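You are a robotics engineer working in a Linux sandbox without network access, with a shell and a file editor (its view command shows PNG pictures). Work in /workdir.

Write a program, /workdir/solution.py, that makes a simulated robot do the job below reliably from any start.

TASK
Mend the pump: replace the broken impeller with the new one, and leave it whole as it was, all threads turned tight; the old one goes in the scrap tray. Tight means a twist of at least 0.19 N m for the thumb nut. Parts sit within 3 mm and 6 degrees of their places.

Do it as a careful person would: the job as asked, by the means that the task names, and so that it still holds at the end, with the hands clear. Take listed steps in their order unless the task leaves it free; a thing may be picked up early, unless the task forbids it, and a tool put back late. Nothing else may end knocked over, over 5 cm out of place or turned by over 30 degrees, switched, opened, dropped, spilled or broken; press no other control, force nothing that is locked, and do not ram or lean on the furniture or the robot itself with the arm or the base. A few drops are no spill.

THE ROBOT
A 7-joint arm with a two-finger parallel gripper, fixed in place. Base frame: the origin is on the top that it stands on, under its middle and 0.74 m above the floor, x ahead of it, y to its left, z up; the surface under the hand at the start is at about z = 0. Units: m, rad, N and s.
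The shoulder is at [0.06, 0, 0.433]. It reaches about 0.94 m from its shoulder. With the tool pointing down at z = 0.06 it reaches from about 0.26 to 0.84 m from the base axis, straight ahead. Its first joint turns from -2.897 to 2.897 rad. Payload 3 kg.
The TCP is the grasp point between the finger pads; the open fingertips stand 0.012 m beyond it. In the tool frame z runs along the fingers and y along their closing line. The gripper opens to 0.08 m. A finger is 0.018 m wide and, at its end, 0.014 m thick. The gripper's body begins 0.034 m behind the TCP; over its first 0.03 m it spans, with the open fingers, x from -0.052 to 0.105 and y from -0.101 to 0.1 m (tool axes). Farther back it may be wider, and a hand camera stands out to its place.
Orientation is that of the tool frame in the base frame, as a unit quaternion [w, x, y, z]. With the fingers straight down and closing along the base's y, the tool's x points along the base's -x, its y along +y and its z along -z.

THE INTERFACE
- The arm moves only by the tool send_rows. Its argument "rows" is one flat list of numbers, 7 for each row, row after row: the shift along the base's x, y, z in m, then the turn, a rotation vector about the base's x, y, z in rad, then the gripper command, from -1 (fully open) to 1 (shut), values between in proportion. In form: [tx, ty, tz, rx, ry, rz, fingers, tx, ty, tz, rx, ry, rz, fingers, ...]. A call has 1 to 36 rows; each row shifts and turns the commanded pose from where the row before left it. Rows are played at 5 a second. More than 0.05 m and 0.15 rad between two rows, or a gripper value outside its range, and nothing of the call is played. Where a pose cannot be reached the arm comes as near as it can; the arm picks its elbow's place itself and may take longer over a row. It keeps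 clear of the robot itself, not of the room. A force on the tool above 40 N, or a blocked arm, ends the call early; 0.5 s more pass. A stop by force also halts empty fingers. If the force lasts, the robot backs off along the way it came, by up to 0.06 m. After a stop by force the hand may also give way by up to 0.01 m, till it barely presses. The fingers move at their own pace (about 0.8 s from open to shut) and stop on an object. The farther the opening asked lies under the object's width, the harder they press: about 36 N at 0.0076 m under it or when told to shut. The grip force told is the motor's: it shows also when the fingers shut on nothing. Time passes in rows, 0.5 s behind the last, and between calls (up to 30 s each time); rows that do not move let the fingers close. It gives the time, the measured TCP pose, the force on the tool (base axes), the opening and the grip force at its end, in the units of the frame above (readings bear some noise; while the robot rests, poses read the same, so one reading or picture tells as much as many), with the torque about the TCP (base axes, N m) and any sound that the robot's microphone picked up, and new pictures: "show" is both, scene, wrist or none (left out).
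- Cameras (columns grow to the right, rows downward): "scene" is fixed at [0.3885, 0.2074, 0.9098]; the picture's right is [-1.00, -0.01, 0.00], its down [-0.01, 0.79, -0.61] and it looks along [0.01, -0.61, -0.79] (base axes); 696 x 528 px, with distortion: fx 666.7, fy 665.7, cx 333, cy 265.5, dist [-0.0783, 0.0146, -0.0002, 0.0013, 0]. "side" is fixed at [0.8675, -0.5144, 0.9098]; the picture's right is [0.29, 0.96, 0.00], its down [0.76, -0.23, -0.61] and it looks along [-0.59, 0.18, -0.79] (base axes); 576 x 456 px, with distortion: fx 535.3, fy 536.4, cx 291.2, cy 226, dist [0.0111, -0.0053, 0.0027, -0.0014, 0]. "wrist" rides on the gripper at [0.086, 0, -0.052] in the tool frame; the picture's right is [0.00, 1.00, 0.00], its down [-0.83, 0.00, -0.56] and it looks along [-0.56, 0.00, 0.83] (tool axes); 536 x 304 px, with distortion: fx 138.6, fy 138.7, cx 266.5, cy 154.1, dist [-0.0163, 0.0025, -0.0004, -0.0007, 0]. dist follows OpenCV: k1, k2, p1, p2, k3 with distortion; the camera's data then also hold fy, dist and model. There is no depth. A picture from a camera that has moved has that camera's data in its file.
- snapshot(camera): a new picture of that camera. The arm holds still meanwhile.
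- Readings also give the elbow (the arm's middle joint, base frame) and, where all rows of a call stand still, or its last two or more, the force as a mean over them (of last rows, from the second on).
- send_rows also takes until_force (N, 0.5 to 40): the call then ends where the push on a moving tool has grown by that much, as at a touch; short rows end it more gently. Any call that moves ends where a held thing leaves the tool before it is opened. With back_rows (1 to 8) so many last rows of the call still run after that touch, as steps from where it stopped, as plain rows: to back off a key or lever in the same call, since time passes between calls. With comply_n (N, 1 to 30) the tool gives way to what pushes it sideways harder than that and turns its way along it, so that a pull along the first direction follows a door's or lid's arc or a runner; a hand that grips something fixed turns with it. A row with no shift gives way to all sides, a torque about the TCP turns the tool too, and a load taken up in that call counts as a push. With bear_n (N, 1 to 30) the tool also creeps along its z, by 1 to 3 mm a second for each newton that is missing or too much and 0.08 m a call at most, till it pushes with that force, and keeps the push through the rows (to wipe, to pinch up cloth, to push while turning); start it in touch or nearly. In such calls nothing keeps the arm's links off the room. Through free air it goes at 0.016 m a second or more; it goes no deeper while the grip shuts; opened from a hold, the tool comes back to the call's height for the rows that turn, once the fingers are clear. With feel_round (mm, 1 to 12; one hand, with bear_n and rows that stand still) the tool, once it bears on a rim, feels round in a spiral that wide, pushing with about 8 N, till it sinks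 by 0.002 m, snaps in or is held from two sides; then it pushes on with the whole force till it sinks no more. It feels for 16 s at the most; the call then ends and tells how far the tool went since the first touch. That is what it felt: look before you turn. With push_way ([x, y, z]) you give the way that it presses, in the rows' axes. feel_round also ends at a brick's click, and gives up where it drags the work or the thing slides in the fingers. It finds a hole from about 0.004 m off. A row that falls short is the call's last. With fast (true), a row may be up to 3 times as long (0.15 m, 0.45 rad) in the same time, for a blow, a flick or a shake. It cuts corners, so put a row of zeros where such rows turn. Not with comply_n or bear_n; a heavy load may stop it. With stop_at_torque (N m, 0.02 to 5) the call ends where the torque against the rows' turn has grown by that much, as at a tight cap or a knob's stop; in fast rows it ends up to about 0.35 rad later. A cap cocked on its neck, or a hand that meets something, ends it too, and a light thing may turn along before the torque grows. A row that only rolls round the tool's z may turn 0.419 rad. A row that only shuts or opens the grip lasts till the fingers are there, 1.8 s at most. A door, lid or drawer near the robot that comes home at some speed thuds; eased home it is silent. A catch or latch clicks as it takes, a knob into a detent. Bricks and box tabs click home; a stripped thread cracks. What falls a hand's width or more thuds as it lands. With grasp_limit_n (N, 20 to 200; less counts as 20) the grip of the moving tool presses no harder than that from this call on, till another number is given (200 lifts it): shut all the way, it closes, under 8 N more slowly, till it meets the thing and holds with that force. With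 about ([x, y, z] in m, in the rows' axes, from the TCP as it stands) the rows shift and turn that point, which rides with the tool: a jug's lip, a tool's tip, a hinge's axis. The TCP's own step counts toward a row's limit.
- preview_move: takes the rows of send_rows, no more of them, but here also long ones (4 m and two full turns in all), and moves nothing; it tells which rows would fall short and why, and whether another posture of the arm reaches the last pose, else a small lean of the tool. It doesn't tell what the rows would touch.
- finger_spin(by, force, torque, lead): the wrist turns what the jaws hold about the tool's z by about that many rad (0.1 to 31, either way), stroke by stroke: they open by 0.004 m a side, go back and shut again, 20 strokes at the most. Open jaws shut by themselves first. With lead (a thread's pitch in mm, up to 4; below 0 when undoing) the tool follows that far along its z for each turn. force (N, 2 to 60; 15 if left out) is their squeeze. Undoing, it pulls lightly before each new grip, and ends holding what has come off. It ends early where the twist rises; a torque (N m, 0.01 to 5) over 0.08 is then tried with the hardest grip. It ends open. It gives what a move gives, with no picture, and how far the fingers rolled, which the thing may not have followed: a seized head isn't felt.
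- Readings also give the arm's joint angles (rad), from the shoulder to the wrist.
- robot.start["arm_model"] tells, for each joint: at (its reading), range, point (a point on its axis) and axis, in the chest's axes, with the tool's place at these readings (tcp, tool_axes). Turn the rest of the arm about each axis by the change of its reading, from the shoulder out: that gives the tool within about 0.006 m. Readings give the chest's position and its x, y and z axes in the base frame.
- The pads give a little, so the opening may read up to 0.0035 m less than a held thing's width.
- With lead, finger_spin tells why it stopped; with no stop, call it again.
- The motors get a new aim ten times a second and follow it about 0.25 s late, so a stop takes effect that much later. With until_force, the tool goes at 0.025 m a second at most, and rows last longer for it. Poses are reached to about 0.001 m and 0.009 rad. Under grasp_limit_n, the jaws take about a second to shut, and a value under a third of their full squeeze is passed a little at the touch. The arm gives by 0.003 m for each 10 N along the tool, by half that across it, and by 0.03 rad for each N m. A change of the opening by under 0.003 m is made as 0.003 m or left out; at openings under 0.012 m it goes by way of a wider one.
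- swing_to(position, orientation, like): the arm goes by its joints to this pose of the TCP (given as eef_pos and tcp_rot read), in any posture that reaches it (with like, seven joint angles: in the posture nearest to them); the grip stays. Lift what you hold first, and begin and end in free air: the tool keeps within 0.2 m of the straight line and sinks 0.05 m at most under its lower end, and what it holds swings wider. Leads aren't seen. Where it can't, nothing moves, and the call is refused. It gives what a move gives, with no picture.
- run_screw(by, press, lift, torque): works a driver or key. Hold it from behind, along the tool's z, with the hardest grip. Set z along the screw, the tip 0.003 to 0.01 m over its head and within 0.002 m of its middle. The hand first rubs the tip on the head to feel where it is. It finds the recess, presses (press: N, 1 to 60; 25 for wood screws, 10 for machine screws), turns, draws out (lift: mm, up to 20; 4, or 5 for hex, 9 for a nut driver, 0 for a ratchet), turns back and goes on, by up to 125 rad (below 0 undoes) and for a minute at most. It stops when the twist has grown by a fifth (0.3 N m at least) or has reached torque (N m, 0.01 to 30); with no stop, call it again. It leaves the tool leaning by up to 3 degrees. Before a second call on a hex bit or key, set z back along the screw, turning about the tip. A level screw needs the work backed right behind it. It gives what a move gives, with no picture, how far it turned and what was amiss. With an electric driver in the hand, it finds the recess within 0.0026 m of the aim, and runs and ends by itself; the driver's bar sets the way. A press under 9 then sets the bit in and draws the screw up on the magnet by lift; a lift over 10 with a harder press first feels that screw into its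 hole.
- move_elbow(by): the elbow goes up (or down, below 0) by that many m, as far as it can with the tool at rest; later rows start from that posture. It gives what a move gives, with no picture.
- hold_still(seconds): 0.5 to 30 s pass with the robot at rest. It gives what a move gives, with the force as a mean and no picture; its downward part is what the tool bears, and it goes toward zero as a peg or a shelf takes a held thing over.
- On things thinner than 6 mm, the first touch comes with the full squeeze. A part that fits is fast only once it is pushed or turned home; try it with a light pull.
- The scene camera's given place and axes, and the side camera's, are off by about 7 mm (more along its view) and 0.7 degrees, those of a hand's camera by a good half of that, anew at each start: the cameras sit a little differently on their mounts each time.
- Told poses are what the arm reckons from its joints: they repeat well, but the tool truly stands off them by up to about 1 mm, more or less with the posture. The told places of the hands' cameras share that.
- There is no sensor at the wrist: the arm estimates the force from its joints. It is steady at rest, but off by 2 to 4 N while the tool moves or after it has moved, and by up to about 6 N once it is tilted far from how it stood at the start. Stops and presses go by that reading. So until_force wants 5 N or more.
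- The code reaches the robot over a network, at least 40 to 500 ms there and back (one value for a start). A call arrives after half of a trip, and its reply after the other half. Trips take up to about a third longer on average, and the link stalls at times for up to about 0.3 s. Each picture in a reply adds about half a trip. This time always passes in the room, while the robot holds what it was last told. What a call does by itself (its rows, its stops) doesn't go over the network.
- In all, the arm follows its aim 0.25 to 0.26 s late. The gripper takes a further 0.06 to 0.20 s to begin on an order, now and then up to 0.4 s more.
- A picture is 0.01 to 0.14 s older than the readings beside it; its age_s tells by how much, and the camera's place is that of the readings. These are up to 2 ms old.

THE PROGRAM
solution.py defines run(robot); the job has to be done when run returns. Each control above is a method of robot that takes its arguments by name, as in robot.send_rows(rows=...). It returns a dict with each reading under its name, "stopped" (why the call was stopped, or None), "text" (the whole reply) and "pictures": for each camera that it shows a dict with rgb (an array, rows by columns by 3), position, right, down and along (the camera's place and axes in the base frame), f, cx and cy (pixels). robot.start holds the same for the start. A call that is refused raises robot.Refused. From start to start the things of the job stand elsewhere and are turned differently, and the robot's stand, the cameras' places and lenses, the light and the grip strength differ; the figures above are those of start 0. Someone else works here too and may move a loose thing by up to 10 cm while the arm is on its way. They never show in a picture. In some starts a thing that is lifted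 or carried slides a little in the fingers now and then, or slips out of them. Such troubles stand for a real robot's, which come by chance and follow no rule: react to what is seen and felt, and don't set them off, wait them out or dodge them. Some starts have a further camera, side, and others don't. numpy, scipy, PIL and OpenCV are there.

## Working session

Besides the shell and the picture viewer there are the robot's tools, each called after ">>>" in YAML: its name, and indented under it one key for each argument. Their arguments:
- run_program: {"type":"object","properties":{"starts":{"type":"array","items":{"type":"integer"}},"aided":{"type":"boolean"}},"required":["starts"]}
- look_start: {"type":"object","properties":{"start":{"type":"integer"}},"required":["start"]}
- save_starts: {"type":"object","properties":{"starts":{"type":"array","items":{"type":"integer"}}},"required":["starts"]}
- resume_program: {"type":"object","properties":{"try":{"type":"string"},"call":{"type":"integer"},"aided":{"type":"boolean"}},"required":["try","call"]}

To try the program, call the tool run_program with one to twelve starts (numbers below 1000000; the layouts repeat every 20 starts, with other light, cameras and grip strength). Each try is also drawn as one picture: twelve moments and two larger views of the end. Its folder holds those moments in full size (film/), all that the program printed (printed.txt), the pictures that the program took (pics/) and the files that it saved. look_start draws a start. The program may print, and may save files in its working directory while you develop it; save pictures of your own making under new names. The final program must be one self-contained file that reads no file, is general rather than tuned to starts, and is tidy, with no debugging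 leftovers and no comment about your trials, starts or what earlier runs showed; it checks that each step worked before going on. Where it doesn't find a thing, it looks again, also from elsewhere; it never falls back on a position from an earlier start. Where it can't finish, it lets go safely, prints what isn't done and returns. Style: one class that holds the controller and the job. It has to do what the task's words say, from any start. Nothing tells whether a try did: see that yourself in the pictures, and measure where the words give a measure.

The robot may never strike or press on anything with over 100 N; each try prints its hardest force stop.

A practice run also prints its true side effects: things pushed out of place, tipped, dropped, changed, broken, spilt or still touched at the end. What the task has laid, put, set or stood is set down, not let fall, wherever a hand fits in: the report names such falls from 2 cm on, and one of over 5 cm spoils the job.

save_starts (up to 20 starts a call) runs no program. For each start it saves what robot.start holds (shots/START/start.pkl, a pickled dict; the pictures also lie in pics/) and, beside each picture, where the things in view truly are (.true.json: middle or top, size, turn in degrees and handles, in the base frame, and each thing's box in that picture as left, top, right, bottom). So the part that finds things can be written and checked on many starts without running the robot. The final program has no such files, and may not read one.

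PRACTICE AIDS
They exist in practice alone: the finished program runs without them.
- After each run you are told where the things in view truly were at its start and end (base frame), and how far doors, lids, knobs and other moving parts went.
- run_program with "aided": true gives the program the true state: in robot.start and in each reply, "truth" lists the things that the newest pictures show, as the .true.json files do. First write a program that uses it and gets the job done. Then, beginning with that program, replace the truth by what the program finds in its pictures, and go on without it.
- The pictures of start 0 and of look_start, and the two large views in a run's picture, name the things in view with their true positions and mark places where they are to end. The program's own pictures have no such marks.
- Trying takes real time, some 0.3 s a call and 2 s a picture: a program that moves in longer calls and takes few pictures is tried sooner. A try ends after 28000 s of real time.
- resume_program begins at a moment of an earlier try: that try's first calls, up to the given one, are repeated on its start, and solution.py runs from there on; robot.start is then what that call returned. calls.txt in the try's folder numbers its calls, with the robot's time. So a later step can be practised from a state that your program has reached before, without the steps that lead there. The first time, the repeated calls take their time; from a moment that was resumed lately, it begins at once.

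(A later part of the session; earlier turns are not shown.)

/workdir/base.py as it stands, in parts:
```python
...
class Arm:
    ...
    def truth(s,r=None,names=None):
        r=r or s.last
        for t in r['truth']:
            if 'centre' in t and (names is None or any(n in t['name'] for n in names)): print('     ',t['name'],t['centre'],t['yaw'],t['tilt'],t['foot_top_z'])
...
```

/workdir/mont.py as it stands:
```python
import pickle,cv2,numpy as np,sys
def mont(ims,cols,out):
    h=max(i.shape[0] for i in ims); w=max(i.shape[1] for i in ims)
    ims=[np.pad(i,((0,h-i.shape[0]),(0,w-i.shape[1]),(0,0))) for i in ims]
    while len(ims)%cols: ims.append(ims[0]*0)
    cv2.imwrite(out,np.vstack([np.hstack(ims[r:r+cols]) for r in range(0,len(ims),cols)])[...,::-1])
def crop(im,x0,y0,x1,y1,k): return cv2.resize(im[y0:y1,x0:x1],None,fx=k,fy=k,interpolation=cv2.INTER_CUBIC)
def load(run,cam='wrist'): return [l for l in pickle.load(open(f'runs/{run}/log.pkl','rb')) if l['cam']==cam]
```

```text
HELD (array([-0., -1., 16.]), 0, 69, 0.0133)
go t=31.8 p=[0.2186, 0.6297, 0.1603] yaw=-134.5 z=[ 0.002 -0.006] F=[-0.2, -0.7, -0.6] T=[0.28, 0.05, 0.03] gap=0.0133 gf=35.7 
HELD (array([ 0., -1., 16.]), 0, 69, 0.0133)
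go t=33.2 p=[0.2202, 0.6299, 0.05] yaw=-135.0 z=[-0.002  0.004] F=[-1.1, 1.0, 0.6] T=[0.04, -0.2, 0.0] gap=0.0133 gf=36.0 
HELD (array([ 2., -1., 17.]), 0, 69, 0.0133)
go t=34.6 p=[0.2188, 0.6284, 0.1606] yaw=-134.9 z=[-0.001  0.002] F=[-0.7, 0.3, 1.2] T=[0.18, -0.05, 0.02] gap=0.0133 gf=35.9 
HELD (array([ 0., -0., 16.]), 0, 69, 0.0133)
go t=36.4 p=[0.3595, 0.4876, 0.1692] yaw=-135.2 z=[0.002 0.001] F=[-0.8, -0.6, 1.5] T=[0.05, -0.09, 0.1] gap=0.0133 gf=36.1 
HELD (array([ 0., -1., 16.]), 0, 69, 0.0133)
go t=38.2 p=[0.2189, 0.6303, 0.1605] yaw=-134.9 z=[ 0.002 -0.004] F=[-1.1, 1.4, 1.0] T=[-0.08, -0.21, 0.13] gap=0.0133 gf=36.1 
HELD (array([ 0., -0., 17.]), 0, 69, 0.0133)
go t=39.6 p=[0.2202, 0.6295, 0.0503] yaw=-135.0 z=[-0.002  0.006] F=[-1.7, -1.1, 1.5] T=[0.26, -0.14, 0.08] gap=0.0133 gf=36.0 
HELD (array([-0., -1., 16.]), 0, 69, 0.0133)
go t=41.0 p=[0.2181, 0.6287, 0.1603] yaw=-135.4 z=[-0.    -0.004] F=[-3.1, -1.1, 0.0] T=[0.29, -0.35, -0.04] gap=0.0133 gf=35.9 
HELD (array([-0., -1., 16.]), 0, 69, 0.0133)
go t=42.4 p=[0.2202, 0.63, 0.0454] yaw=-134.9 z=[ 0.003 -0.003] F=[-2.1, 1.1, 0.8] T=[-0.04, -0.37, 0.03] gap=0.0133 gf=36.2 
go t=44.2 p=[0.2189, 0.6301, 0.0287] yaw=-135.0 z=[-0.007  0.001] F=[-0.4, 1.0, 3.5] T=[-0.11, -0.09, 0.09] gap=0.0133 gf=36.3 stopped in row 6: the force on the tool changed by as much as was asked; the commanded pose now lies on the row's line, as far along as the tool got
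grip t=45.4 p=[0.219, 0.6294, 0.0285] yaw=-135.0 z=[-0.007  0.001] F=[-1.3, 1.0, -0.5] T=[-0.1, -0.11, 0.03] gap=0.0402 gf=0.0 mean force: [-1.12, 0.99, 0.85]
go t=46.8 p=[0.2189, 0.6283, 0.1599] yaw=-134.8 z=[0.006 0.   ] F=[0.2, -1.3, -0.9] T=[0.27, -0.07, 0.13] gap=0.0402 gf=0.0

start 4: the program ran to its end; ended at 56 s after 44 calls; force stops 0; side effects: none; picture: runs/014_start4/film.png
truly, at the start (base frame, m): new impeller middle [0.466, 0.122, 0.013], turned 177.0 degrees; pump housing middle [0.563, 0.286, 0.09], turned -135.0 degrees; thumb nut middle [0.611, 0.314, 0.091], turned -135.0 degrees; thumb nut middle [0.535, 0.238, 0.091], turned -135.0 degrees; scrap top [0.354, -0.007, 0.004], turned -133.0 degrees
truly, at the end (base frame, m): new impeller middle [0.431, 0.418, 0.013], turned -94.0 degrees; pump housing middle [0.563, 0.286, 0.09], turned -135.0 degrees; thumb nut middle [0.611, 0.314, 0.091], turned -135.0 degrees; thumb nut middle [0.535, 0.238, 0.091], turned -135.0 degrees; scrap top [0.354, -0.007, 0.004], turned -133.0 degrees
 0.001] F=[0.1, 0.9, 0.2] T=[-0.08, 0.33, 0.11] gap=0.0399 gf=0.0 
grip t=28.0 p=[0.4661, 0.1212, 0.028] yaw=135.4 z=[-0.002  0.001] F=[0.0, 0.8, 0.3] T=[-0.08, 0.32, 0.11] gap=0.0141 gf=47.9 mean force: [0.04, 0.89, 0.26]
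HELD (array([-0., -0., 15.]), 0, 42, 0.0141)
go t=29.9 p=[0.4652, 0.1219, 0.1605] yaw=134.8 z=[-0.002 -0.006] F=[-1.3, 1.1, -1.1] T=[-0.16, -0.01, -0.12] gap=0.0141 gf=48.1 
HELD (array([ 0.,  0., 15.]), 0, 41, 0.0141)
go t=33.4 p=[0.5741, 0.275, 0.1694] yaw=-135.2 z=[-0.006 -0.002] F=[0.3, -0.1, -1.1] T=[0.0, 0.09, 0.01] gap=0.0141 gf=48.0 
HELD (array([-0.,  1., 15.]), 0, 41, 0.0141)
go t=35.7 p=[0.431, 0.4171, 0.1602] yaw=-135.0 z=[ 0.004 -0.   ] F=[-0.4, -0.4, -0.3] T=[0.11, 0.02, 0.03] gap=0.0141 gf=48.2 
HELD (array([ 0., -0., 15.]), 0, 42, 0.0141)
go t=37.4 p=[0.4318, 0.4182, 0.05] yaw=-135.0 z=[0.    0.004] F=[-0.7, 0.4, 0.6] T=[0.06, 0.06, 0.08] gap=0.0141 gf=47.7 
HELD (array([ 1.,  0., 15.]), 0, 42, 0.0141)
go t=39.1 p=[0.431, 0.4165, 0.1602] yaw=-135.0 z=[-0.003 -0.003] F=[-0.1, -0.3, -0.4] T=[0.05, 0.09, 0.04] gap=0.0141 gf=47.8 
HELD (array([-0.,  0., 15.]), 0, 42, 0.0141)
go t=42.2 p=[0.573, 0.2771, 0.1699] yaw=-135.0 z=[ 0.003 -0.001] F=[-0.8, 0.0, -0.6] T=[-0.03, -0.03, -0.01] gap=0.0141 gf=48.4 
HELD (array([ 0.,  1., 15.]), 0, 42, 0.0141)
go t=45.1 p=[0.4326, 0.4164, 0.1601] yaw=-135.0 z=[-0.007  0.001] F=[0.0, 0.0, -0.5] T=[0.01, 0.21, -0.08] gap=0.0141 gf=47.6 
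HELD (array([ 1.,  0., 15.]), 0, 42, 0.0141)
go t=46.9 p=[0.4316, 0.418, 0.0495] yaw=-135.0 z=[0.004 0.002] F=[-1.1, 0.5, -0.4] T=[0.01, -0.06, 0.06] gap=0.0141 gf=48.0 
HELD (array([ 0.,  0., 15.]), 0, 42, 0.0141)
go t=48.8 p=[0.4319, 0.4171, 0.1607] yaw=-135.0 z=[ 0.004 -0.   ] F=[-1.0, 0.5, -0.1] T=[-0.01, -0.11, -0.04] gap=0.0141 gf=47.9 
HELD (array([ 0., -0., 16.]), 0, 42, 0.0141)
go t=50.6 p=[0.4315, 0.417, 0.0443] yaw=-135.0 z=[-0.005  0.002] F=[-1.3, -0.5, -0.3] T=[-0.02, -0.04, -0.05] gap=0.0141 gf=47.6 
go t=52.4 p=[0.4313, 0.4176, 0.0278] yaw=-135.0 z=[0.004 0.002] F=[-1.1, 1.0, 1.0] T=[-0.17, 0.06, 0.08] gap=0.0141 gf=48.0 stopped in row 5: the force on the tool changed by as much as was asked; the commanded pose now lies on the row's line, as far along as the tool got
grip t=53.5 p=[0.4313, 0.4175, 0.0277] yaw=-135.0 z=[0.004 0.002] F=[-1.0, 0.9, 0.7] T=[-0.17, 0.05, 0.09] gap=0.0399 gf=0.1 mean force: [-1.03, 0.97, 0.62]
go t=55.2 p=[0.4321, 0.4174, 0.1607] yaw=-135.0 z=[-0.003 -0.003] F=[-1.6, 0.2, -0.5] T=[-0.1, 0.02, -0.1] gap=0.0399 gf=0.0

start 5: the program ran to its end; ended at 44 s after 44 calls; force stops 0; side effects: none; picture: runs/014_start5/film.png
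truly, at the start (base frame, m): new impeller middle [0.345, -0.329, 0.013], turned 151.0 degrees; pump housing middle [0.25, -0.457, 0.09], turned 135.0 degrees; thumb nut middle [0.279, -0.505, 0.091], turned 135.0 degrees; thumb nut middle [0.202, -0.429, 0.091], turned 135.0 degrees; scrap top [0.032, -0.205, 0.004], turned 140.0 degrees; leaflet middle [0.044, -0.648, 0.133], turned 116.0 degrees; scrap tray middle [0.032, -0.205, 0.013], turned 140.0 degrees
truly, at the end (base frame, m): new impeller middle [0.382, -0.326, 0.013], turned -127.0 degrees; pump housing middle [0.25, -0.457, 0.09], turned 135.0 degrees; thumb nut middle [0.279, -0.505, 0.091], turned 135.0 degrees; thumb nut middle [0.202, -0.429, 0.091], turned 135.0 degrees; scrap top [0.032, -0.205, 0.004], turned 140.0 degrees; scrap tray middle [0.032, -0.205, 0.013], turned 140.0 degrees
3285, 0.0287] yaw=53.1 z=[-0.003  0.005] F=[0.9, -1.5, 0.7] T=[0.11, 0.23, 0.23] gap=0.0399 gf=0.0 
grip t=24.0 p=[0.3447, -0.3285, 0.0288] yaw=53.1 z=[-0.003  0.005] F=[0.9, -1.5, 0.8] T=[0.12, 0.24, 0.22] gap=0.0138 gf=44.2 mean force: [0.88, -1.56, 0.76]
HELD (array([-1., -0., 16.]), 0, 8, 0.0138)
go t=25.4 p=[0.3448, -0.3284, 0.1595] yaw=52.6 z=[ 0.002 -0.004] F=[1.2, -0.5, 1.0] T=[0.08, 0.13, -0.04] gap=0.0138 gf=44.0 
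HELD (array([-0.,  0., 17.]), 1, 7, 0.0138)
go t=28.3 p=[0.2406, -0.4681, 0.1709] yaw=134.6 z=[0.001 0.002] F=[1.9, 0.7, 0.9] T=[0.04, 0.37, -0.11] gap=0.0138 gf=44.0 
HELD (array([-0.,  0., 16.]), 0, 7, 0.0138)
go t=30.1 p=[0.382, -0.3247, 0.1597] yaw=135.4 z=[-0.003 -0.003] F=[2.6, 0.8, 0.9] T=[-0.05, 0.24, 0.09] gap=0.0138 gf=44.3 
HELD (array([ 0.,  1., 17.]), 0, 8, 0.0138)
go t=31.4 p=[0.3818, -0.3258, 0.0499] yaw=135.0 z=[ 0.002 -0.001] F=[0.2, 0.0, 1.4] T=[0.09, 0.36, 0.01] gap=0.0138 gf=43.9 
HELD (array([-0., -0., 16.]), 0, 8, 0.0138)
go t=32.6 p=[0.3819, -0.3259, 0.1601] yaw=134.8 z=[ 0.002 -0.001] F=[2.2, 0.7, 1.1] T=[0.02, 0.43, -0.13] gap=0.0138 gf=43.9 
HELD (array([-0., -0., 16.]), 0, 8, 0.0138)
go t=34.5 p=[0.2399, -0.467, 0.1708] yaw=135.0 z=[-0.003  0.003] F=[3.8, 0.9, 1.9] T=[-0.03, 0.65, 0.01] gap=0.0138 gf=43.9 
HELD (array([-0.,  0., 16.]), 0, 8, 0.0138)
go t=36.4 p=[0.3825, -0.3248, 0.1591] yaw=135.2 z=[ 0.002 -0.001] F=[1.9, 0.2, 1.1] T=[-0.04, 0.25, -0.11] gap=0.0138 gf=44.4 
HELD (array([-0.,  0., 16.]), 0, 8, 0.0138)
go t=37.6 p=[0.3826, -0.3257, 0.05] yaw=134.7 z=[-0.002  0.001] F=[2.8, 0.4, 1.1] T=[0.04, 0.26, 0.09] gap=0.0138 gf=44.3 
HELD (array([-1.,  0., 16.]), 0, 8, 0.0138)
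go t=38.8 p=[0.3804, -0.3257, 0.1607] yaw=135.2 z=[ 0.003 -0.003] F=[1.3, 1.1, 1.5] T=[0.05, 0.29, -0.23] gap=0.0138 gf=44.4 
HELD (array([-1.,  0., 17.]), 0, 8, 0.0138)
go t=40.1 p=[0.3831, -0.3261, 0.0444] yaw=134.7 z=[-0.002  0.001] F=[0.2, -0.2, 1.9] T=[0.07, 0.16, 0.3] gap=0.0138 gf=44.5 
go t=41.7 p=[0.3831, -0.3263, 0.0285] yaw=135.2 z=[-0.003  0.003] F=[1.8, 1.3, 1.7] T=[-0.19, 0.26, 0.3] gap=0.0138 gf=43.8 stopped in row 5: the force on the tool changed by as much as was asked; the commanded pose now lies on the row's line, as far along as the tool got
grip t=42.9 p=[0.382, -0.3259, 0.0284] yaw=135.2 z=[-0.002  0.001] F=[2.1, 1.0, 1.8] T=[-0.07, 0.31, 0.26] gap=0.0399 gf=0.0 mean force: [2.0, 1.11, 1.9]
go t=44.4 p=[0.382, -0.325, 0.1605] yaw=135.2 z=[-0.002  0.001] F=[2.5, 0.9, 1.4] T=[-0.04, 0.5, -0.05] gap=0.0399 gf=0.1

start 6: the program ran to its end; ended at 41 s after 44 calls; force stops 0; side effects: none; picture: runs/014_start6/film.png
truly, at the start (base frame, m): new impeller middle [0.484, -0.298, 0.013], turned -60.0 degrees; pump housing middle [0.5, -0.096, 0.09], turned 180.0 degrees; thumb nut middle [0.554, -0.11, 0.091], turned 180.0 degrees; thumb nut middle [0.446, -0.11, 0.091], turned 180.0 degrees; scrap top [0.186, -0.181, 0.004], turned 146.0 degrees
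truly, at the end (base frame, m): new impeller middle [0.563, -0.356, 0.013], turned -62.0 degrees; pump housing middle [0.5, -0.096, 0.09], turned 180.0 degrees; thumb nut middle [0.554, -0.11, 0.091], turned 180.0 degrees; thumb nut middle [0.446, -0.11, 0.091], turned 180.0 degrees; scrap top [0.186, -0.181, 0.004], turned 146.0 degrees; scrap tray middle [0.186, -0.181, 0.013], turned 146.0 degrees
o t=18.0 p=[0.4833, -0.2983, 0.0498] yaw=-179.9 z=[ 0.002 -0.008] F=[-1.3, 0.6, -0.6] T=[-0.36, -0.17, 0.23] gap=0.04 gf=0.1 
go t=19.6 p=[0.484, -0.298, 0.0286] yaw=-179.9 z=[0.002 0.006] F=[0.0, -1.0, 0.3] T=[-0.06, 0.19, 0.1] gap=0.04 gf=0.0 
grip t=20.8 p=[0.4838, -0.298, 0.0286] yaw=179.8 z=[0.002 0.006] F=[-0.6, -0.5, 0.0] T=[-0.19, 0.15, 0.09] gap=0.0 gf=33.2 mean force: [-0.48, -0.57, 0.0]
HELD (array([-79., -58.,  15.]), 0, 28, 0.0)
go t=22.2 p=[0.4838, -0.2981, 0.1605] yaw=179.8 z=[-0.004  0.   ] F=[0.5, 0.7, 0.6] T=[-0.17, 0.17, 0.06] gap=0.0 gf=33.0 
HELD (array([-80., -58., 147.]), 0, 28, 0.0)
go t=23.9 p=[0.5, -0.11, 0.1698] yaw=-179.9 z=[ 0.002 -0.008] F=[-1.1, -0.7, -0.7] T=[0.04, 0.06, 0.18] gap=0.0 gf=33.6 
HELD (array([ -62., -245.,  159.]), 0, 28, 0.0)
go t=25.8 p=[0.4998, 0.0909, 0.1601] yaw=-179.9 z=[0.004 0.006] F=[-0.5, -0.4, -0.5] T=[0.03, -0.07, 0.29] gap=0.0 gf=33.4 
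HELD (array([ -62., -448.,  145.]), 0, 28, 0.0)
go t=27.1 p=[0.5006, 0.089, 0.0503] yaw=-179.8 z=[-0.004  0.002] F=[-0.5, 0.4, 1.2] T=[-0.21, 0.12, 0.19] gap=0.0 gf=33.3 
HELD (array([ -61., -445.,   36.]), 0, 28, 0.0)
go t=28.5 p=[0.4995, 0.09, 0.16] yaw=179.9 z=[ 0.002 -0.002] F=[-1.5, 0.2, 0.4] T=[-0.29, -0.08, 0.07] gap=0.0 gf=32.9 
HELD (array([ -64., -446.,  148.]), 0, 28, 0.0)
go t=30.4 p=[0.5002, -0.1106, 0.1695] yaw=-180.0 z=[-0.002  0.004] F=[0.2, -0.4, 0.5] T=[0.04, 0.14, 0.08] gap=0.0 gf=33.1 
HELD (array([ -63., -246.,  155.]), 0, 28, 0.0)
go t=32.5 p=[0.5001, 0.0907, 0.1604] yaw=179.9 z=[ 0.002 -0.004] F=[-0.8, -1.2, -0.1] T=[0.03, 0.02, 0.15] gap=0.0 gf=33.6 
HELD (array([ -63., -446.,  149.]), 0, 28, 0.0)
go t=33.8 p=[0.5002, 0.0902, 0.0503] yaw=179.9 z=[-0.002  0.   ] F=[-1.5, 0.6, 0.8] T=[-0.29, 0.03, 0.24] gap=0.0 gf=33.2 
HELD (array([ -64., -446.,   37.]), 0, 28, 0.0)
go t=35.1 p=[0.4998, 0.0898, 0.1599] yaw=179.9 z=[0.    0.002] F=[-0.2, -0.6, 0.4] T=[-0.11, -0.03, 0.11] gap=0.0 gf=33.3 
HELD (array([ -64., -446.,  146.]), 0, 28, 0.0)
go t=36.5 p=[0.501, 0.0903, 0.0452] yaw=-179.5 z=[-0.     0.002] F=[0.5, -0.4, 0.9] T=[0.0, 0.06, 0.19] gap=0.0 gf=33.3 
go t=38.3 p=[0.4996, 0.0898, 0.0199] yaw=179.9 z=[0.    0.002] F=[0.0, -0.7, 0.4] T=[-0.09, 0.06, 0.13] gap=0.0 gf=33.4 
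grip t=39.5 p=[0.4996, 0.0898, 0.0199] yaw=179.9 z=[0.    0.002] F=[0.0, -0.7, 0.4] T=[-0.1, 0.04, 0.12] gap=0.04 gf=0.0 mean force: [-0.03, -0.72, 0.4]
go t=40.8 p=[0.4994, 0.0905, 0.1597] yaw=179.9 z=[-0.    -0.004] F=[-1.4, 0.6, -0.7] T=[-0.08, -0.08, 0.05] gap=0.04 gf=0.0

start 7: the program ran to its end; ended at 55 s after 44 calls; force stops 0; side effects: none; picture: runs/014_start7/film.png
truly, at the start (base frame, m): new impeller middle [0.553, -0.228, 0.013], turned -51.0 degrees; pump housing middle [0.5, -0.096, 0.09], turned 180.0 degrees; thumb nut middle [0.554, -0.11, 0.091], turned 180.0 degrees; thumb nut middle [0.446, -0.11, 0.091], turned 180.0 degrees; scrap top [0.252, -0.105, 0.004], turned 44.0 degrees; leaflet middle [0.306, -0.483, 0.133], turned 179.0 degrees; scrap tray middle [0.252, -0.105, 0.013], turned 44.0 degrees
truly, at the end (base frame, m): new impeller middle [0.501, 0.09, 0.013], turned -163.0 degrees; pump housing middle [0.5, -0.096, 0.09], turned 180.0 degrees; thumb nut middle [0.554, -0.11, 0.091], turned 180.0 degrees; thumb nut middle [0.446, -0.11, 0.091], turned 180.0 degrees; scrap top [0.252, -0.105, 0.004], turned 44.0 degrees; scrap tray middle [0.252, -0.105, 0.013], turned 44.0 degrees
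9 z=[0.002 0.006] F=[0.0, -1.4, 1.8] T=[0.18, -0.02, 0.15] gap=0.04 gf=0.1 
grip t=26.6 p=[0.5533, -0.2286, 0.0282] yaw=-66.0 z=[0.002 0.006] F=[-0.1, -1.1, 1.5] T=[0.11, -0.08, 0.09] gap=0.0134 gf=38.5 mean force: [-0.09, -1.16, 1.52]
HELD (array([-1.,  0., 15.]), 0, 16, 0.0134)
go t=28.8 p=[0.5521, -0.2279, 0.1603] yaw=-66.0 z=[-0.005 -0.004] F=[0.4, -0.9, 1.6] T=[0.04, 0.27, -0.03] gap=0.0134 gf=38.0 
HELD (array([-1.,  1., 15.]), 1, 16, 0.0134)
go t=33.0 p=[0.5003, -0.1093, 0.1694] yaw=-179.7 z=[-0.002 -0.006] F=[1.7, -2.3, 0.6] T=[0.37, 0.31, -0.02] gap=0.0134 gf=37.8 
HELD (array([-1., -1., 15.]), 1, 16, 0.0134)
go t=35.3 p=[0.4994, 0.0902, 0.1604] yaw=-179.7 z=[0.002 0.002] F=[1.5, -2.4, 0.2] T=[0.33, 0.18, 0.11] gap=0.0134 gf=38.1 
HELD (array([-1., -0., 16.]), 0, 16, 0.0134)
go t=37.2 p=[0.4997, 0.0894, 0.0492] yaw=179.9 z=[0.004 0.004] F=[0.3, -1.4, 1.3] T=[0.1, 0.07, 0.13] gap=0.0133 gf=38.3 
HELD (array([-0., -0., 15.]), 0, 16, 0.0133)
go t=39.2 p=[0.5002, 0.0906, 0.1607] yaw=179.8 z=[-0.006  0.   ] F=[1.9, -2.4, 0.6] T=[0.29, 0.36, 0.14] gap=0.0133 gf=38.6 
HELD (array([-1.,  0., 16.]), 1, 16, 0.0133)
go t=41.6 p=[0.5001, -0.1104, 0.1703] yaw=-180.0 z=[ 0.006 -0.006] F=[1.1, -0.3, 1.0] T=[0.09, 0.01, 0.02] gap=0.0133 gf=37.8 
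HELD (array([-1.,  0., 16.]), 0, 16, 0.0133)
go t=44.3 p=[0.4999, 0.0906, 0.1596] yaw=-180.0 z=[-0.002  0.006] F=[0.9, -1.0, -0.5] T=[0.16, 0.16, 0.04] gap=0.0133 gf=38.2 
HELD (array([-1.,  0., 16.]), 1, 16, 0.0133)
go t=46.1 p=[0.5008, 0.0897, 0.0498] yaw=179.9 z=[-0.002 -0.006] F=[1.9, -1.2, 1.1] T=[0.19, 0.26, -0.06] gap=0.0133 gf=37.9 
HELD (array([-0.,  0., 16.]), 1, 16, 0.0133)
go t=47.9 p=[0.4994, 0.0897, 0.1608] yaw=179.8 z=[0.    0.006] F=[0.4, -1.0, 0.2] T=[0.05, 0.05, -0.05] gap=0.0133 gf=38.0 
HELD (array([-2.,  0., 16.]), 0, 16, 0.0133)
go t=49.9 p=[0.4996, 0.0905, 0.0448] yaw=-179.5 z=[ 0.002 -0.006] F=[0.5, -1.4, 1.1] T=[0.24, 0.07, 0.06] gap=0.0133 gf=37.7 
go t=51.8 p=[0.5001, 0.0903, 0.0282] yaw=-179.8 z=[-0.004  0.004] F=[-0.2, -1.2, 0.7] T=[0.36, -0.04, 0.13] gap=0.0133 gf=37.3 stopped in row 5: the force on the tool changed by as much as was asked; the commanded pose now lies on the row's line, as far along as the tool got
grip t=53.0 p=[0.5001, 0.0903, 0.0281] yaw=179.8 z=[-0.004  0.004] F=[-0.4, -1.1, 0.4] T=[0.38, -0.04, 0.15] gap=0.0403 gf=0.1 mean force: [-0.36, -1.17, 0.46]
go t=54.6 p=[0.4999, 0.089, 0.1607] yaw=-179.7 z=[0.004 0.   ] F=[1.8, -0.2, 0.9] T=[0.12, 0.24, 0.16] gap=0.0403 gf=0.0

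start 8: the program ran to its end; ended at 58 s after 44 calls; force stops 0; side effects: none; picture: runs/014_start8/film.png
truly, at the start (base frame, m): new impeller middle [0.335, -0.324, 0.013], turned -176.0 degrees; pump housing middle [0.321, -0.457, 0.09], turned 135.0 degrees; thumb nut middle [0.349, -0.505, 0.091], turned 135.0 degrees; thumb nut middle [0.273, -0.429, 0.091], turned 135.0 degrees; scrap top [0.126, -0.341, 0.004], turned 101.0 degrees; leaflet middle [0.141, -0.722, 0.133], turned 130.0 degrees; scrap tray middle [0.126, -0.341, 0.013], turned 101.0 degrees
truly, at the end (base frame, m): new impeller middle [0.453, -0.326, 0.013], turned -119.0 degrees; pump housing middle [0.321, -0.457, 0.09], turned 135.0 degrees; thumb nut middle [0.349, -0.505, 0.091], turned 135.0 degrees; thumb nut middle [0.273, -0.429, 0.091], turned 135.0 degrees; scrap top [0.126, -0.341, 0.004], turned 101.0 degrees; scrap tray middle [0.126, -0.341, 0.013], turned 101.0 degrees
.7 z=[0.    0.003] F=[1.1, 1.2, -0.2] T=[0.01, 0.24, 0.01] gap=0.0399 gf=0.1 
grip t=29.8 p=[0.3343, -0.3237, 0.0287] yaw=80.7 z=[0.    0.003] F=[1.2, 1.2, 0.1] T=[0.01, 0.25, 0.01] gap=0.0134 gf=41.3 mean force: [1.1, 1.01, 0.0]
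HELD (array([-0., -0., 16.]), 0, 14, 0.0134)
go t=32.0 p=[0.3347, -0.3239, 0.1599] yaw=80.7 z=[ 0.003 -0.   ] F=[0.1, -0.6, -1.1] T=[0.07, 0.17, -0.09] gap=0.0134 gf=40.9 
HELD (array([-1., -1., 16.]), 0, 14, 0.0134)
go t=35.0 p=[0.3109, -0.4672, 0.1704] yaw=134.5 z=[ 0.002 -0.005] F=[-0.2, 0.6, -0.6] T=[-0.12, -0.13, -0.04] gap=0.0134 gf=40.8 
HELD (array([-1., -0., 16.]), 1, 15, 0.0134)
go t=37.6 p=[0.4531, -0.326, 0.1601] yaw=135.2 z=[0. 0.] F=[-0.8, 0.1, -0.1] T=[0.04, -0.01, 0.05] gap=0.0134 gf=41.3 
HELD (array([ 0., -0., 16.]), 0, 15, 0.0134)
go t=39.5 p=[0.4523, -0.3256, 0.0502] yaw=135.3 z=[0. 0.] F=[0.6, -0.4, 0.1] T=[0.02, 0.13, 0.04] gap=0.0134 gf=41.0 
HELD (array([-0., -0., 16.]), 0, 15, 0.0134)
go t=41.5 p=[0.4518, -0.3257, 0.1597] yaw=134.7 z=[0.001 0.002] F=[0.6, 0.1, -0.3] T=[-0.12, 0.15, -0.06] gap=0.0134 gf=41.2 
HELD (array([-0., -0., 17.]), 0, 14, 0.0134)
go t=43.9 p=[0.3109, -0.468, 0.1708] yaw=134.7 z=[0.001 0.002] F=[-0.1, -0.2, 0.9] T=[-0.05, 0.13, -0.05] gap=0.0134 gf=41.1 
HELD (array([-0.,  0., 16.]), 0, 14, 0.0134)
go t=46.4 p=[0.4527, -0.3247, 0.1598] yaw=135.4 z=[-0.002  0.001] F=[-0.7, -0.8, 0.1] T=[-0.01, 0.0, -0.08] gap=0.0134 gf=41.2 
HELD (array([-0.,  0., 17.]), 0, 15, 0.0134)
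go t=48.4 p=[0.4526, -0.3261, 0.05] yaw=134.9 z=[ 0.002 -0.001] F=[0.1, 0.0, -0.9] T=[-0.15, 0.12, -0.02] gap=0.0134 gf=41.2 
HELD (array([ 1., -0., 16.]), 0, 15, 0.0134)
go t=50.4 p=[0.452, -0.3248, 0.1594] yaw=134.9 z=[-0.001 -0.002] F=[-0.7, -0.6, 0.3] T=[-0.01, 0.05, 0.03] gap=0.0134 gf=41.1 
HELD (array([-0., -0., 15.]), 0, 15, 0.0134)
go t=52.3 p=[0.4524, -0.3263, 0.0459] yaw=134.9 z=[-0.001 -0.002] F=[-0.6, 0.0, 0.5] T=[-0.04, 0.04, 0.01] gap=0.0134 gf=40.9 
go t=54.4 p=[0.4532, -0.3254, 0.0283] yaw=134.9 z=[-0.001 -0.002] F=[-0.7, 0.6, 0.4] T=[-0.04, -0.05, 0.02] gap=0.0132 gf=41.3 stopped in row 6: the force on the tool changed by as much as was asked; the commanded pose now lies on the row's line, as far along as the tool got
grip t=55.8 p=[0.4531, -0.3254, 0.0283] yaw=134.9 z=[-0.001 -0.002] F=[-0.4, 0.2, -0.2] T=[-0.01, -0.01, 0.01] gap=0.0403 gf=0.0 mean force: [-0.47, 0.45, -0.07]
go t=57.4 p=[0.4517, -0.3257, 0.1608] yaw=135.4 z=[-0.001 -0.002] F=[-1.9, -1.4, -0.5] T=[0.17, -0.15, -0.1] gap=0.0403 gf=0.1

start 9: the program ran to its end; ended at 52 s after 44 calls; force stops 0; side effects: none; picture: runs/014_start9/film.png
truly, at the start (base frame, m): new impeller middle [0.302, -0.535, 0.013], turned 169.0 degrees; pump housing middle [0.392, -0.457, 0.09], turned 135.0 degrees; thumb nut middle [0.42, -0.505, 0.091], turned 135.0 degrees; thumb nut middle [0.344, -0.429, 0.091], turned 135.0 degrees; scrap top [0.175, -0.397, 0.004], turned 136.0 degrees
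truly, at the end (base frame, m): new impeller middle [0.525, -0.328, 0.013], turned 83.0 degrees; pump housing middle [0.392, -0.457, 0.09], turned 135.0 degrees; thumb nut middle [0.42, -0.505, 0.091], turned 135.0 degrees; thumb nut middle [0.344, -0.429, 0.091], turned 135.0 degrees; scrap top [0.175, -0.397, 0.004], turned 136.0 degrees; scrap tray middle [0.175, -0.397, 0.013], turned 136.0 degrees
 yaw=-139.6 z=[-0.001  0.002] F=[1.5, 2.0, 0.3] T=[-0.2, 0.11, 0.12] gap=0.0399 gf=0.0 
grip t=26.1 p=[0.302, -0.5347, 0.0281] yaw=-139.6 z=[-0.001  0.002] F=[1.4, 1.9, 0.1] T=[-0.2, 0.11, 0.13] gap=0.0139 gf=36.9 mean force: [1.49, 1.97, 0.22]
HELD (array([ 0., -0., 15.]), 0, 39, 0.0139)
go t=28.1 p=[0.3016, -0.5356, 0.1607] yaw=-139.6 z=[-0.001 -0.003] F=[1.8, 0.6, -0.7] T=[-0.07, 0.17, 0.02] gap=0.0139 gf=37.3 
HELD (array([-0., -1., 16.]), 0, 39, 0.0139)
go t=31.7 p=[0.3822, -0.4666, 0.1694] yaw=135.0 z=[-0.005 -0.007] F=[0.1, 0.3, 1.7] T=[-0.03, -0.02, 0.11] gap=0.0139 gf=36.7 
HELD (array([-2., -0., 15.]), 1, 39, 0.0139)
go t=33.8 p=[0.524, -0.3256, 0.1603] yaw=135.1 z=[0.    0.006] F=[-2.0, 0.8, -0.1] T=[-0.13, -0.24, 0.04] gap=0.0139 gf=37.3 
HELD (array([-2., -0., 15.]), 0, 39, 0.0139)
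go t=35.6 p=[0.523, -0.3262, 0.0501] yaw=134.6 z=[ 0.003 -0.003] F=[0.2, 0.9, -0.2] T=[0.0, 0.06, 0.01] gap=0.0139 gf=36.5 
HELD (array([-2., -1., 16.]), 0, 38, 0.0139)
go t=37.3 p=[0.5228, -0.3257, 0.1603] yaw=135.2 z=[-0.001 -0.002] F=[1.2, 0.4, -1.3] T=[0.11, 0.14, -0.11] gap=0.0139 gf=36.9 
HELD (array([-2., -0., 16.]), 0, 39, 0.0139)
go t=39.6 p=[0.3813, -0.4662, 0.1689] yaw=135.0 z=[0.001 0.002] F=[2.4, 0.0, -2.2] T=[0.02, 0.26, 0.1] gap=0.0139 gf=37.0 
HELD (array([-2., -0., 16.]), 0, 38, 0.0139)
go t=41.9 p=[0.524, -0.3263, 0.1602] yaw=134.8 z=[0. 0.] F=[0.6, 0.1, -0.7] T=[0.02, 0.1, 0.08] gap=0.0139 gf=37.6 
HELD (array([-2., -0., 15.]), 0, 38, 0.0139)
go t=43.7 p=[0.5235, -0.3254, 0.0503] yaw=134.8 z=[0.001 0.002] F=[2.0, 0.0, -0.8] T=[-0.03, 0.18, 0.13] gap=0.0139 gf=36.8 
HELD (array([-1., -1., 15.]), 0, 38, 0.0139)
go t=45.4 p=[0.5228, -0.326, 0.1598] yaw=135.3 z=[-0.001  0.003] F=[0.4, -0.1, -0.9] T=[-0.05, 0.01, 0.05] gap=0.0139 gf=36.5 
HELD (array([-2., -1., 16.]), 0, 39, 0.0139)
go t=47.1 p=[0.5244, -0.3252, 0.0444] yaw=135.0 z=[-0.    -0.006] F=[0.9, 1.2, 2.0] T=[-0.17, 0.16, 0.16] gap=0.0139 gf=36.4 
go t=49.0 p=[0.5235, -0.3257, 0.0279] yaw=135.0 z=[0.003 0.003] F=[-0.1, -0.7, 1.2] T=[-0.01, 0.0, 0.19] gap=0.0139 gf=36.7 stopped in row 5: the force on the tool changed by as much as was asked; the commanded pose now lies on the row's line, as far along as the tool got
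grip t=50.3 p=[0.5235, -0.3256, 0.0278] yaw=135.0 z=[0.003 0.003] F=[-0.1, -0.9, 0.7] T=[0.0, -0.01, 0.19] gap=0.0399 gf=0.0 mean force: [-0.09, -0.85, 0.85]
go t=51.9 p=[0.5233, -0.3264, 0.1604] yaw=135.0 z=[0.003 0.001] F=[2.0, -0.6, -0.1] T=[0.04, 0.29, -0.01] gap=0.0399 gf=0.0

start 10: the program ran to its end; ended at 47 s after 44 calls; force stops 0; side effects: none; picture: runs/014_start10/film.png
truly, at the start (base frame, m): new impeller middle [0.235, -0.379, 0.013], turned 147.0 degrees; pump housing middle [0.392, -0.457, 0.09], turned 135.0 degrees; thumb nut middle [0.42, -0.505, 0.091], turned 135.0 degrees; thumb nut middle [0.344, -0.429, 0.091], turned 135.0 degrees; scrap top [0.27, -0.169, 0.004], turned 124.0 degrees; scrap tray middle [0.27, -0.169, 0.013], turned 124.0 degrees
truly, at the end (base frame, m): new impeller middle [0.523, -0.325, 0.013], turned -123.0 degrees; pump housing middle [0.392, -0.457, 0.09], turned 135.0 degrees; thumb nut middle [0.42, -0.505, 0.091], turned 135.0 degrees; thumb nut middle [0.344, -0.429, 0.091], turned 135.0 degrees; scrap top [0.27, -0.169, 0.004], turned 124.0 degrees; scrap tray middle [0.27, -0.169, 0.013], turned 124.0 degrees
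0.0288] yaw=45.0 z=[ 0.004 -0.   ] F=[-1.1, -0.3, 0.6] T=[0.01, -0.15, 0.23] gap=0.0399 gf=0.0 
grip t=25.1 p=[0.2347, -0.379, 0.0289] yaw=45.4 z=[ 0.004 -0.   ] F=[-0.8, 0.2, 0.6] T=[0.03, -0.1, 0.13] gap=0.0138 gf=42.2 mean force: [-0.7, 0.25, 0.64]
HELD (array([ 0.,  0., 16.]), 0, 12, 0.0138)
go t=26.7 p=[0.2349, -0.379, 0.1608] yaw=44.7 z=[-0.001  0.002] F=[-1.2, -0.2, -0.1] T=[0.12, -0.15, -0.2] gap=0.0138 gf=41.7 
HELD (array([ 0.,  0., 17.]), 0, 11, 0.0138)
go t=29.9 p=[0.3826, -0.4666, 0.1697] yaw=135.0 z=[ 0.007 -0.005] F=[-1.7, 0.0, 0.1] T=[-0.19, -0.1, 0.1] gap=0.0138 gf=42.1 
HELD (array([-0., -0., 16.]), 1, 11, 0.0138)
go t=31.7 p=[0.5235, -0.326, 0.16] yaw=135.3 z=[-0.002  0.005] F=[-1.3, -0.9, 0.8] T=[0.17, -0.13, -0.02] gap=0.0138 gf=41.7 
HELD (array([-0.,  0., 16.]), 0, 12, 0.0138)
go t=33.1 p=[0.5238, -0.3254, 0.0499] yaw=134.9 z=[0.003 0.001] F=[-1.3, -1.4, 0.0] T=[0.17, -0.05, 0.05] gap=0.0138 gf=41.7 
HELD (array([ 0.,  0., 17.]), 0, 11, 0.0138)
go t=34.4 p=[0.5228, -0.3256, 0.1598] yaw=134.9 z=[-0.007 -0.001] F=[0.0, 0.2, -0.4] T=[-0.1, -0.01, -0.01] gap=0.0138 gf=42.0 
HELD (array([-0., -0., 16.]), 0, 11, 0.0138)
go t=36.2 p=[0.3812, -0.4669, 0.1701] yaw=135.0 z=[ 0.004 -0.002] F=[-0.7, -0.5, 0.6] T=[0.19, 0.05, 0.07] gap=0.0138 gf=41.8 
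HELD (array([-1.,  0., 16.]), 0, 11, 0.0138)
go t=38.1 p=[0.5239, -0.3252, 0.1604] yaw=135.3 z=[ 0.002 -0.001] F=[-0.7, -0.4, -0.5] T=[0.0, -0.19, 0.01] gap=0.0138 gf=42.4 
HELD (array([ 0.,  0., 16.]), 0, 12, 0.0138)
go t=39.5 p=[0.5244, -0.3257, 0.0498] yaw=134.8 z=[0. 0.] F=[-0.8, -0.6, 0.2] T=[0.17, -0.09, 0.05] gap=0.0135 gf=42.1 
HELD (array([ 0., -0., 16.]), 0, 11, 0.0135)
go t=40.9 p=[0.5226, -0.326, 0.1598] yaw=134.8 z=[-0.002  0.001] F=[-0.5, -0.8, -0.3] T=[-0.06, -0.1, 0.09] gap=0.0135 gf=41.4 
HELD (array([-0.,  0., 16.]), 0, 11, 0.0135)
go t=42.2 p=[0.5245, -0.3263, 0.045] yaw=135.3 z=[0. 0.] F=[-1.3, 0.0, -0.8] T=[0.09, -0.11, -0.01] gap=0.0135 gf=41.8 
go t=44.0 p=[0.5232, -0.3256, 0.0285] yaw=135.0 z=[0. 0.] F=[-1.1, -0.8, 1.1] T=[0.12, -0.21, -0.11] gap=0.0135 gf=41.8 stopped in row 6: the force on the tool changed by as much as was asked; the commanded pose now lies on the row's line, as far along as the tool got
grip t=45.2 p=[0.5232, -0.3247, 0.0282] yaw=135.0 z=[0. 0.] F=[-0.5, -1.0, 0.5] T=[0.12, -0.22, -0.09] gap=0.0396 gf=0.0 mean force: [-0.56, -0.98, 0.36]
go t=46.6 p=[0.523, -0.3255, 0.1605] yaw=135.0 z=[0. 0.] F=[-1.1, -0.2, -0.4] T=[0.07, -0.09, 0.13] gap=0.0396 gf=0.1

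start 13: the program ran to its end; ended at 54 s after 44 calls; force stops 0; side effects: none; picture: runs/014_start13/film.png
truly, at the start (base frame, m): new impeller middle [0.348, -0.521, 0.013], turned 111.0 degrees; pump housing middle [0.427, -0.421, 0.09], turned 135.0 degrees; thumb nut middle [0.455, -0.47, 0.091], turned 135.0 degrees; thumb nut middle [0.379, -0.393, 0.091], turned 135.0 degrees; scrap top [0.305, -0.254, 0.004], turned 160.0 degrees
truly, at the end (base frame, m): new impeller middle [0.559, -0.291, 0.013], turned 15.0 degrees; pump housing middle [0.427, -0.421, 0.09], turned 135.0 degrees; thumb nut middle [0.455, -0.47, 0.091], turned 135.0 degrees; thumb nut middle [0.379, -0.393, 0.091], turned 135.0 degrees; scrap top [0.305, -0.254, 0.004], turned 160.0 degrees; scrap tray middle [0.305, -0.254, 0.013], turned 160.0 degrees
 z=[-0.002 -0.005] F=[1.0, 0.4, 2.1] T=[-0.12, 0.12, -0.15] gap=0.04 gf=0.0 
grip t=26.5 p=[0.3482, -0.5208, 0.0286] yaw=-127.5 z=[-0.002 -0.005] F=[1.0, 0.5, 2.1] T=[-0.13, 0.14, -0.15] gap=0.0135 gf=42.8 mean force: [1.0, 0.53, 2.04]
HELD (array([ 0.,  0., 16.]), 0, 59, 0.0135)
go t=28.5 p=[0.3475, -0.5208, 0.1599] yaw=-127.5 z=[0.    0.004] F=[1.9, 0.5, 0.4] T=[0.03, 0.35, -0.13] gap=0.0135 gf=43.1 
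HELD (array([-0., -1., 16.]), 1, 59, 0.0135)
go t=32.4 p=[0.4168, -0.4307, 0.1704] yaw=135.0 z=[-0.003 -0.003] F=[-0.4, 0.2, 1.9] T=[0.09, 0.07, -0.23] gap=0.0135 gf=42.7 
HELD (array([-1., -1., 15.]), 1, 58, 0.0135)
go t=34.7 p=[0.5585, -0.2908, 0.1601] yaw=134.8 z=[0.007 0.001] F=[0.9, -0.2, 1.8] T=[-0.08, 0.1, -0.14] gap=0.0135 gf=42.7 
HELD (array([-0.,  0., 17.]), 1, 58, 0.0135)
go t=36.6 p=[0.5584, -0.29, 0.0498] yaw=134.8 z=[-0.001  0.003] F=[0.7, 0.7, 2.6] T=[0.03, 0.28, -0.09] gap=0.0135 gf=42.8 
HELD (array([-1., -0., 16.]), 0, 58, 0.0135)
go t=38.4 p=[0.5579, -0.29, 0.1594] yaw=134.8 z=[-0.006 -0.004] F=[1.8, 0.8, 1.5] T=[-0.14, 0.29, -0.17] gap=0.0135 gf=42.9 
HELD (array([-2.,  0., 15.]), 0, 58, 0.0135)
go t=40.8 p=[0.4172, -0.4314, 0.1706] yaw=135.3 z=[ 0.002 -0.001] F=[2.1, 0.0, 2.7] T=[-0.06, 0.26, -0.02] gap=0.0135 gf=43.5 
HELD (array([-1., -1., 16.]), 0, 59, 0.0135)
go t=43.1 p=[0.5585, -0.2899, 0.1595] yaw=135.3 z=[-0.001 -0.002] F=[1.1, -0.4, 1.6] T=[-0.11, 0.32, 0.04] gap=0.0135 gf=42.9 
HELD (array([-2.,  0., 17.]), 0, 58, 0.0135)
go t=45.0 p=[0.5592, -0.2904, 0.0501] yaw=134.9 z=[ 0.002 -0.001] F=[1.8, 0.1, 2.0] T=[-0.13, 0.07, -0.08] gap=0.0135 gf=43.1 
HELD (array([-1.,  0., 16.]), 0, 58, 0.0135)
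go t=46.8 p=[0.5576, -0.2894, 0.1599] yaw=134.9 z=[-0.     0.004] F=[0.3, -1.0, 1.2] T=[0.09, 0.04, 0.01] gap=0.0135 gf=43.1 
HELD (array([-1., -1., 16.]), 0, 59, 0.0135)
go t=48.6 p=[0.559, -0.2912, 0.0451] yaw=134.9 z=[ 0.003 -0.003] F=[1.2, -1.4, 2.4] T=[0.27, 0.16, -0.2] gap=0.0135 gf=43.4 
go t=50.6 p=[0.5583, -0.2894, 0.0285] yaw=135.0 z=[-0.003  0.003] F=[1.8, -0.4, 2.0] T=[0.09, 0.11, -0.05] gap=0.0134 gf=43.8 stopped in row 6: the force on the tool changed by as much as was asked; the commanded pose now lies on the row's line, as far along as the tool got
grip t=51.9 p=[0.5582, -0.2895, 0.0285] yaw=135.0 z=[-0.003  0.003] F=[1.7, -0.5, 1.4] T=[0.09, 0.1, -0.07] gap=0.0404 gf=0.0 mean force: [1.8, -0.5, 1.52]
go t=53.5 p=[0.5576, -0.2901, 0.1598] yaw=134.9 z=[0.001 0.002] F=[-0.2, -0.7, 1.2] T=[0.05, -0.04, 0.01] gap=0.0404 gf=0.0
```

```bash
cd /workdir; for d in $(ls -d runs/* | tail -12); do echo $d $(grep IMP $d/printed.txt); grep HELD $d/printed.txt | sed -e 's/HELD (array(\[//' -e 's/ //g' -e 's/\.,/,/g' -e 's/\.\])//' | tr '\n' ' '; echo; grep -h -o -E "(out of reach|stopped|sound|heard).{0,100}" $d/printed.txt | grep -v 'changed by as much' | head -3; done
```

```text
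runs/014_start0 IMP [0.48, -0.314, 0.013] [ 0.48 -0.314 0.013] IMP [ 0.48 -0.314 0.013] IMP [ 0.48 -0.314 0.013]
0,-0,15,0,65,0.0133) -0,0,16,0,66,0.0133) -0,0,16,1,66,0.0133) 1,1,16,0,66,0.0133) 1,-0,16,1,66,0.0133) -0,1,16,0,66,0.0133) -0,1,15,0,66,0.0133) 0,0,16,0,66,0.0133) 0,-0,16,0,66,0.0133) -0,1,15,0,66,0.0133) 
runs/014_start1 IMP [0.387, 0.311, 0.013] [0.387 0.311 0.013] IMP [0.387 0.311 0.013] IMP [0.387 0.311 0.013]
0,1,16,0,68,0.0132) 1,1,16,0,68,0.0132) -0,1,16,0,67,0.0132) -0,1,16,0,68,0.0132) -0,1,16,1,67,0.0132) 0,1,17,1,67,0.0132) -0,1,16,0,67,0.0132) 0,1,16,0,67,0.0132) 0,1,16,0,67,0.0132) -1,1,16,0,67,0.0132) 
runs/014_start10 IMP [0.235, -0.379, 0.013] [ 0.235 -0.379 0.013] IMP [ 0.235 -0.379 0.013] IMP [ 0.235 -0.379 0.013]
0,0,16,0,12,0.0138) 0,0,17,0,11,0.0138) -0,-0,16,1,11,0.0138) -0,0,16,0,12,0.0138) 0,0,17,0,11,0.0138) -0,-0,16,0,11,0.0138) -1,0,16,0,11,0.0138) 0,0,16,0,12,0.0138) 0,-0,16,0,11,0.0135) -0,0,16,0,11,0.0135) 
runs/014_start13 IMP [0.348, -0.521, 0.013] [ 0.348 -0.521 0.013] IMP [ 0.348 -0.521 0.013] IMP [ 0.348 -0.521 0.013]
0,0,16,0,59,0.0135) -0,-1,16,1,59,0.0135) -1,-1,15,1,58,0.0135) -0,0,17,1,58,0.0135) -1,-0,16,0,58,0.0135) -2,0,15,0,58,0.0135) -1,-1,16,0,59,0.0135) -2,0,17,0,58,0.0135) -1,0,16,0,58,0.0135) -1,-1,16,0,59,0.0135) 
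runs/014_start2 IMP [0.217, -0.316, 0.013] [ 0.217 -0.316 0.013] IMP [ 0.217 -0.316 0.013] IMP [ 0.217 -0.316 0.013]
0,0,16,0,81,0.0137) -0,0,17,0,81,0.0137) -0,0,16,0,81,0.0137) -1,-0,16,0,81,0.0137) 0,-1,16,0,81,0.0137) -0,-0,17,0,81,0.0137) -1,0,16,0,81,0.0137) 0,-1,16,0,81,0.0137) 0,-0,17,0,81,0.0137) 0,0,16,0,80,0.0137) 
runs/014_start3 IMP [0.189, 0.413, 0.013] [0.189 0.413 0.013] IMP [0.189 0.413 0.013] IMP [0.189 0.413 0.013]
-1,0,16,0,69,0.0133) 0,1,16,1,69,0.0133) -0,-1,16,0,69,0.0133) 0,-1,16,0,69,0.0133) 2,-1,17,0,69,0.0133) 0,-0,16,0,69,0.0133) 0,-1,16,0,69,0.0133) 0,-0,17,0,69,0.0133) -0,-1,16,0,69,0.0133) -0,-1,16,0,69,0.0133) 
runs/014_start4 IMP [0.466, 0.122, 0.013] [0.466 0.122 0.013] IMP [0.466 0.122 0.013] IMP [0.466 0.122 0.013]
-0,-0,15,0,42,0.0141) 0,0,15,0,41,0.0141) -0,1,15,0,41,0.0141) 0,-0,15,0,42,0.0141) 1,0,15,0,42,0.0141) -0,0,15,0,42,0.0141) 0,1,15,0,42,0.0141) 1,0,15,0,42,0.0141) 0,0,15,0,42,0.0141) 0,-0,16,0,42,0.0141) 
runs/014_start5 IMP [0.345, -0.329, 0.013] [ 0.345 -0.329 0.013] IMP [ 0.345 -0.329 0.013] IMP [ 0.345 -0.329 0.013]
-1,-0,16,0,8,0.0138) -0,0,17,1,7,0.0138) -0,0,16,0,7,0.0138) 0,1,17,0,8,0.0138) -0,-0,16,0,8,0.0138) -0,-0,16,0,8,0.0138) -0,0,16,0,8,0.0138) -0,0,16,0,8,0.0138) -1,0,16,0,8,0.0138) -1,0,17,0,8,0.0138) 
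runs/014_start6 IMP [0.484, -0.298, 0.013] [ 0.484 -0.298 0.013] IMP [ 0.484 -0.298 0.013] IMP [ 0.484 -0.298 0.013]
-79,-58,15,0,28,0.0) -80,-58,147,0,28,0.0) -62,-245,159,0,28,0.0) -62,-448,145,0,28,0.0) -61,-445,36,0,28,0.0) -64,-446,148,0,28,0.0) -63,-246,155,0,28,0.0) -63,-446,149,0,28,0.0) -64,-446,37,0,28,0.0) -64,-446,146,0,28,0.0) 
runs/014_start7 IMP [0.553, -0.228, 0.013] [ 0.553 -0.228 0.013] IMP [ 0.553 -0.228 0.013] IMP [ 0.553 -0.228 0.013]
-1,0,15,0,16,0.0134) -1,1,15,1,16,0.0134) -1,-1,15,1,16,0.0134) -1,-0,16,0,16,0.0134) -0,-0,15,0,16,0.0133) -1,0,16,1,16,0.0133) -1,0,16,0,16,0.0133) -1,0,16,1,16,0.0133) -0,0,16,1,16,0.0133) -2,0,16,0,16,0.0133) 
runs/014_start8 IMP [0.335, -0.324, 0.013] [ 0.335 -0.324 0.013] IMP [ 0.335 -0.324 0.013] IMP [ 0.335 -0.324 0.013]
-0,-0,16,0,14,0.0134) -1,-1,16,0,14,0.0134) -1,-0,16,1,15,0.0134) 0,-0,16,0,15,0.0134) -0,-0,16,0,15,0.0134) -0,-0,17,0,14,0.0134) -0,0,16,0,14,0.0134) -0,0,17,0,15,0.0134) 1,-0,16,0,15,0.0134) -0,-0,15,0,15,0.0134) 
runs/014_start9 IMP [0.302, -0.535, 0.013] [ 0.302 -0.535 0.013] IMP [ 0.302 -0.535 0.013] IMP [ 0.302 -0.535 0.013]
0,-0,15,0,39,0.0139) -0,-1,16,0,39,0.0139) -2,-0,15,1,39,0.0139) -2,-0,15,0,39,0.0139) -2,-1,16,0,38,0.0139) -2,-0,16,0,39,0.0139) -2,-0,16,0,38,0.0139) -2,-0,15,0,38,0.0139) -1,-1,15,0,38,0.0139) -2,-1,16,0,39,0.0139) 
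```

```bash
cd /workdir
python3 -c "
from mont import *
ids=[0,1,2,3,4,5,6,7,8,9,10,13]
ims=[];ims2=[]
for i in ids:
    L=load(f'014_start{i}')
    ims.append(crop(L[0]['pic']['rgb'],70,0,466,250,1))
    ims2.append(crop([l for l in L if l['tag']=='cal'][0]['pic']['rgb'],180,75,355,210,2.26))
mont(ims,4,'v/a.png');mont(ims2,4,'v/b.png')
"
```

```text
(no output)
```

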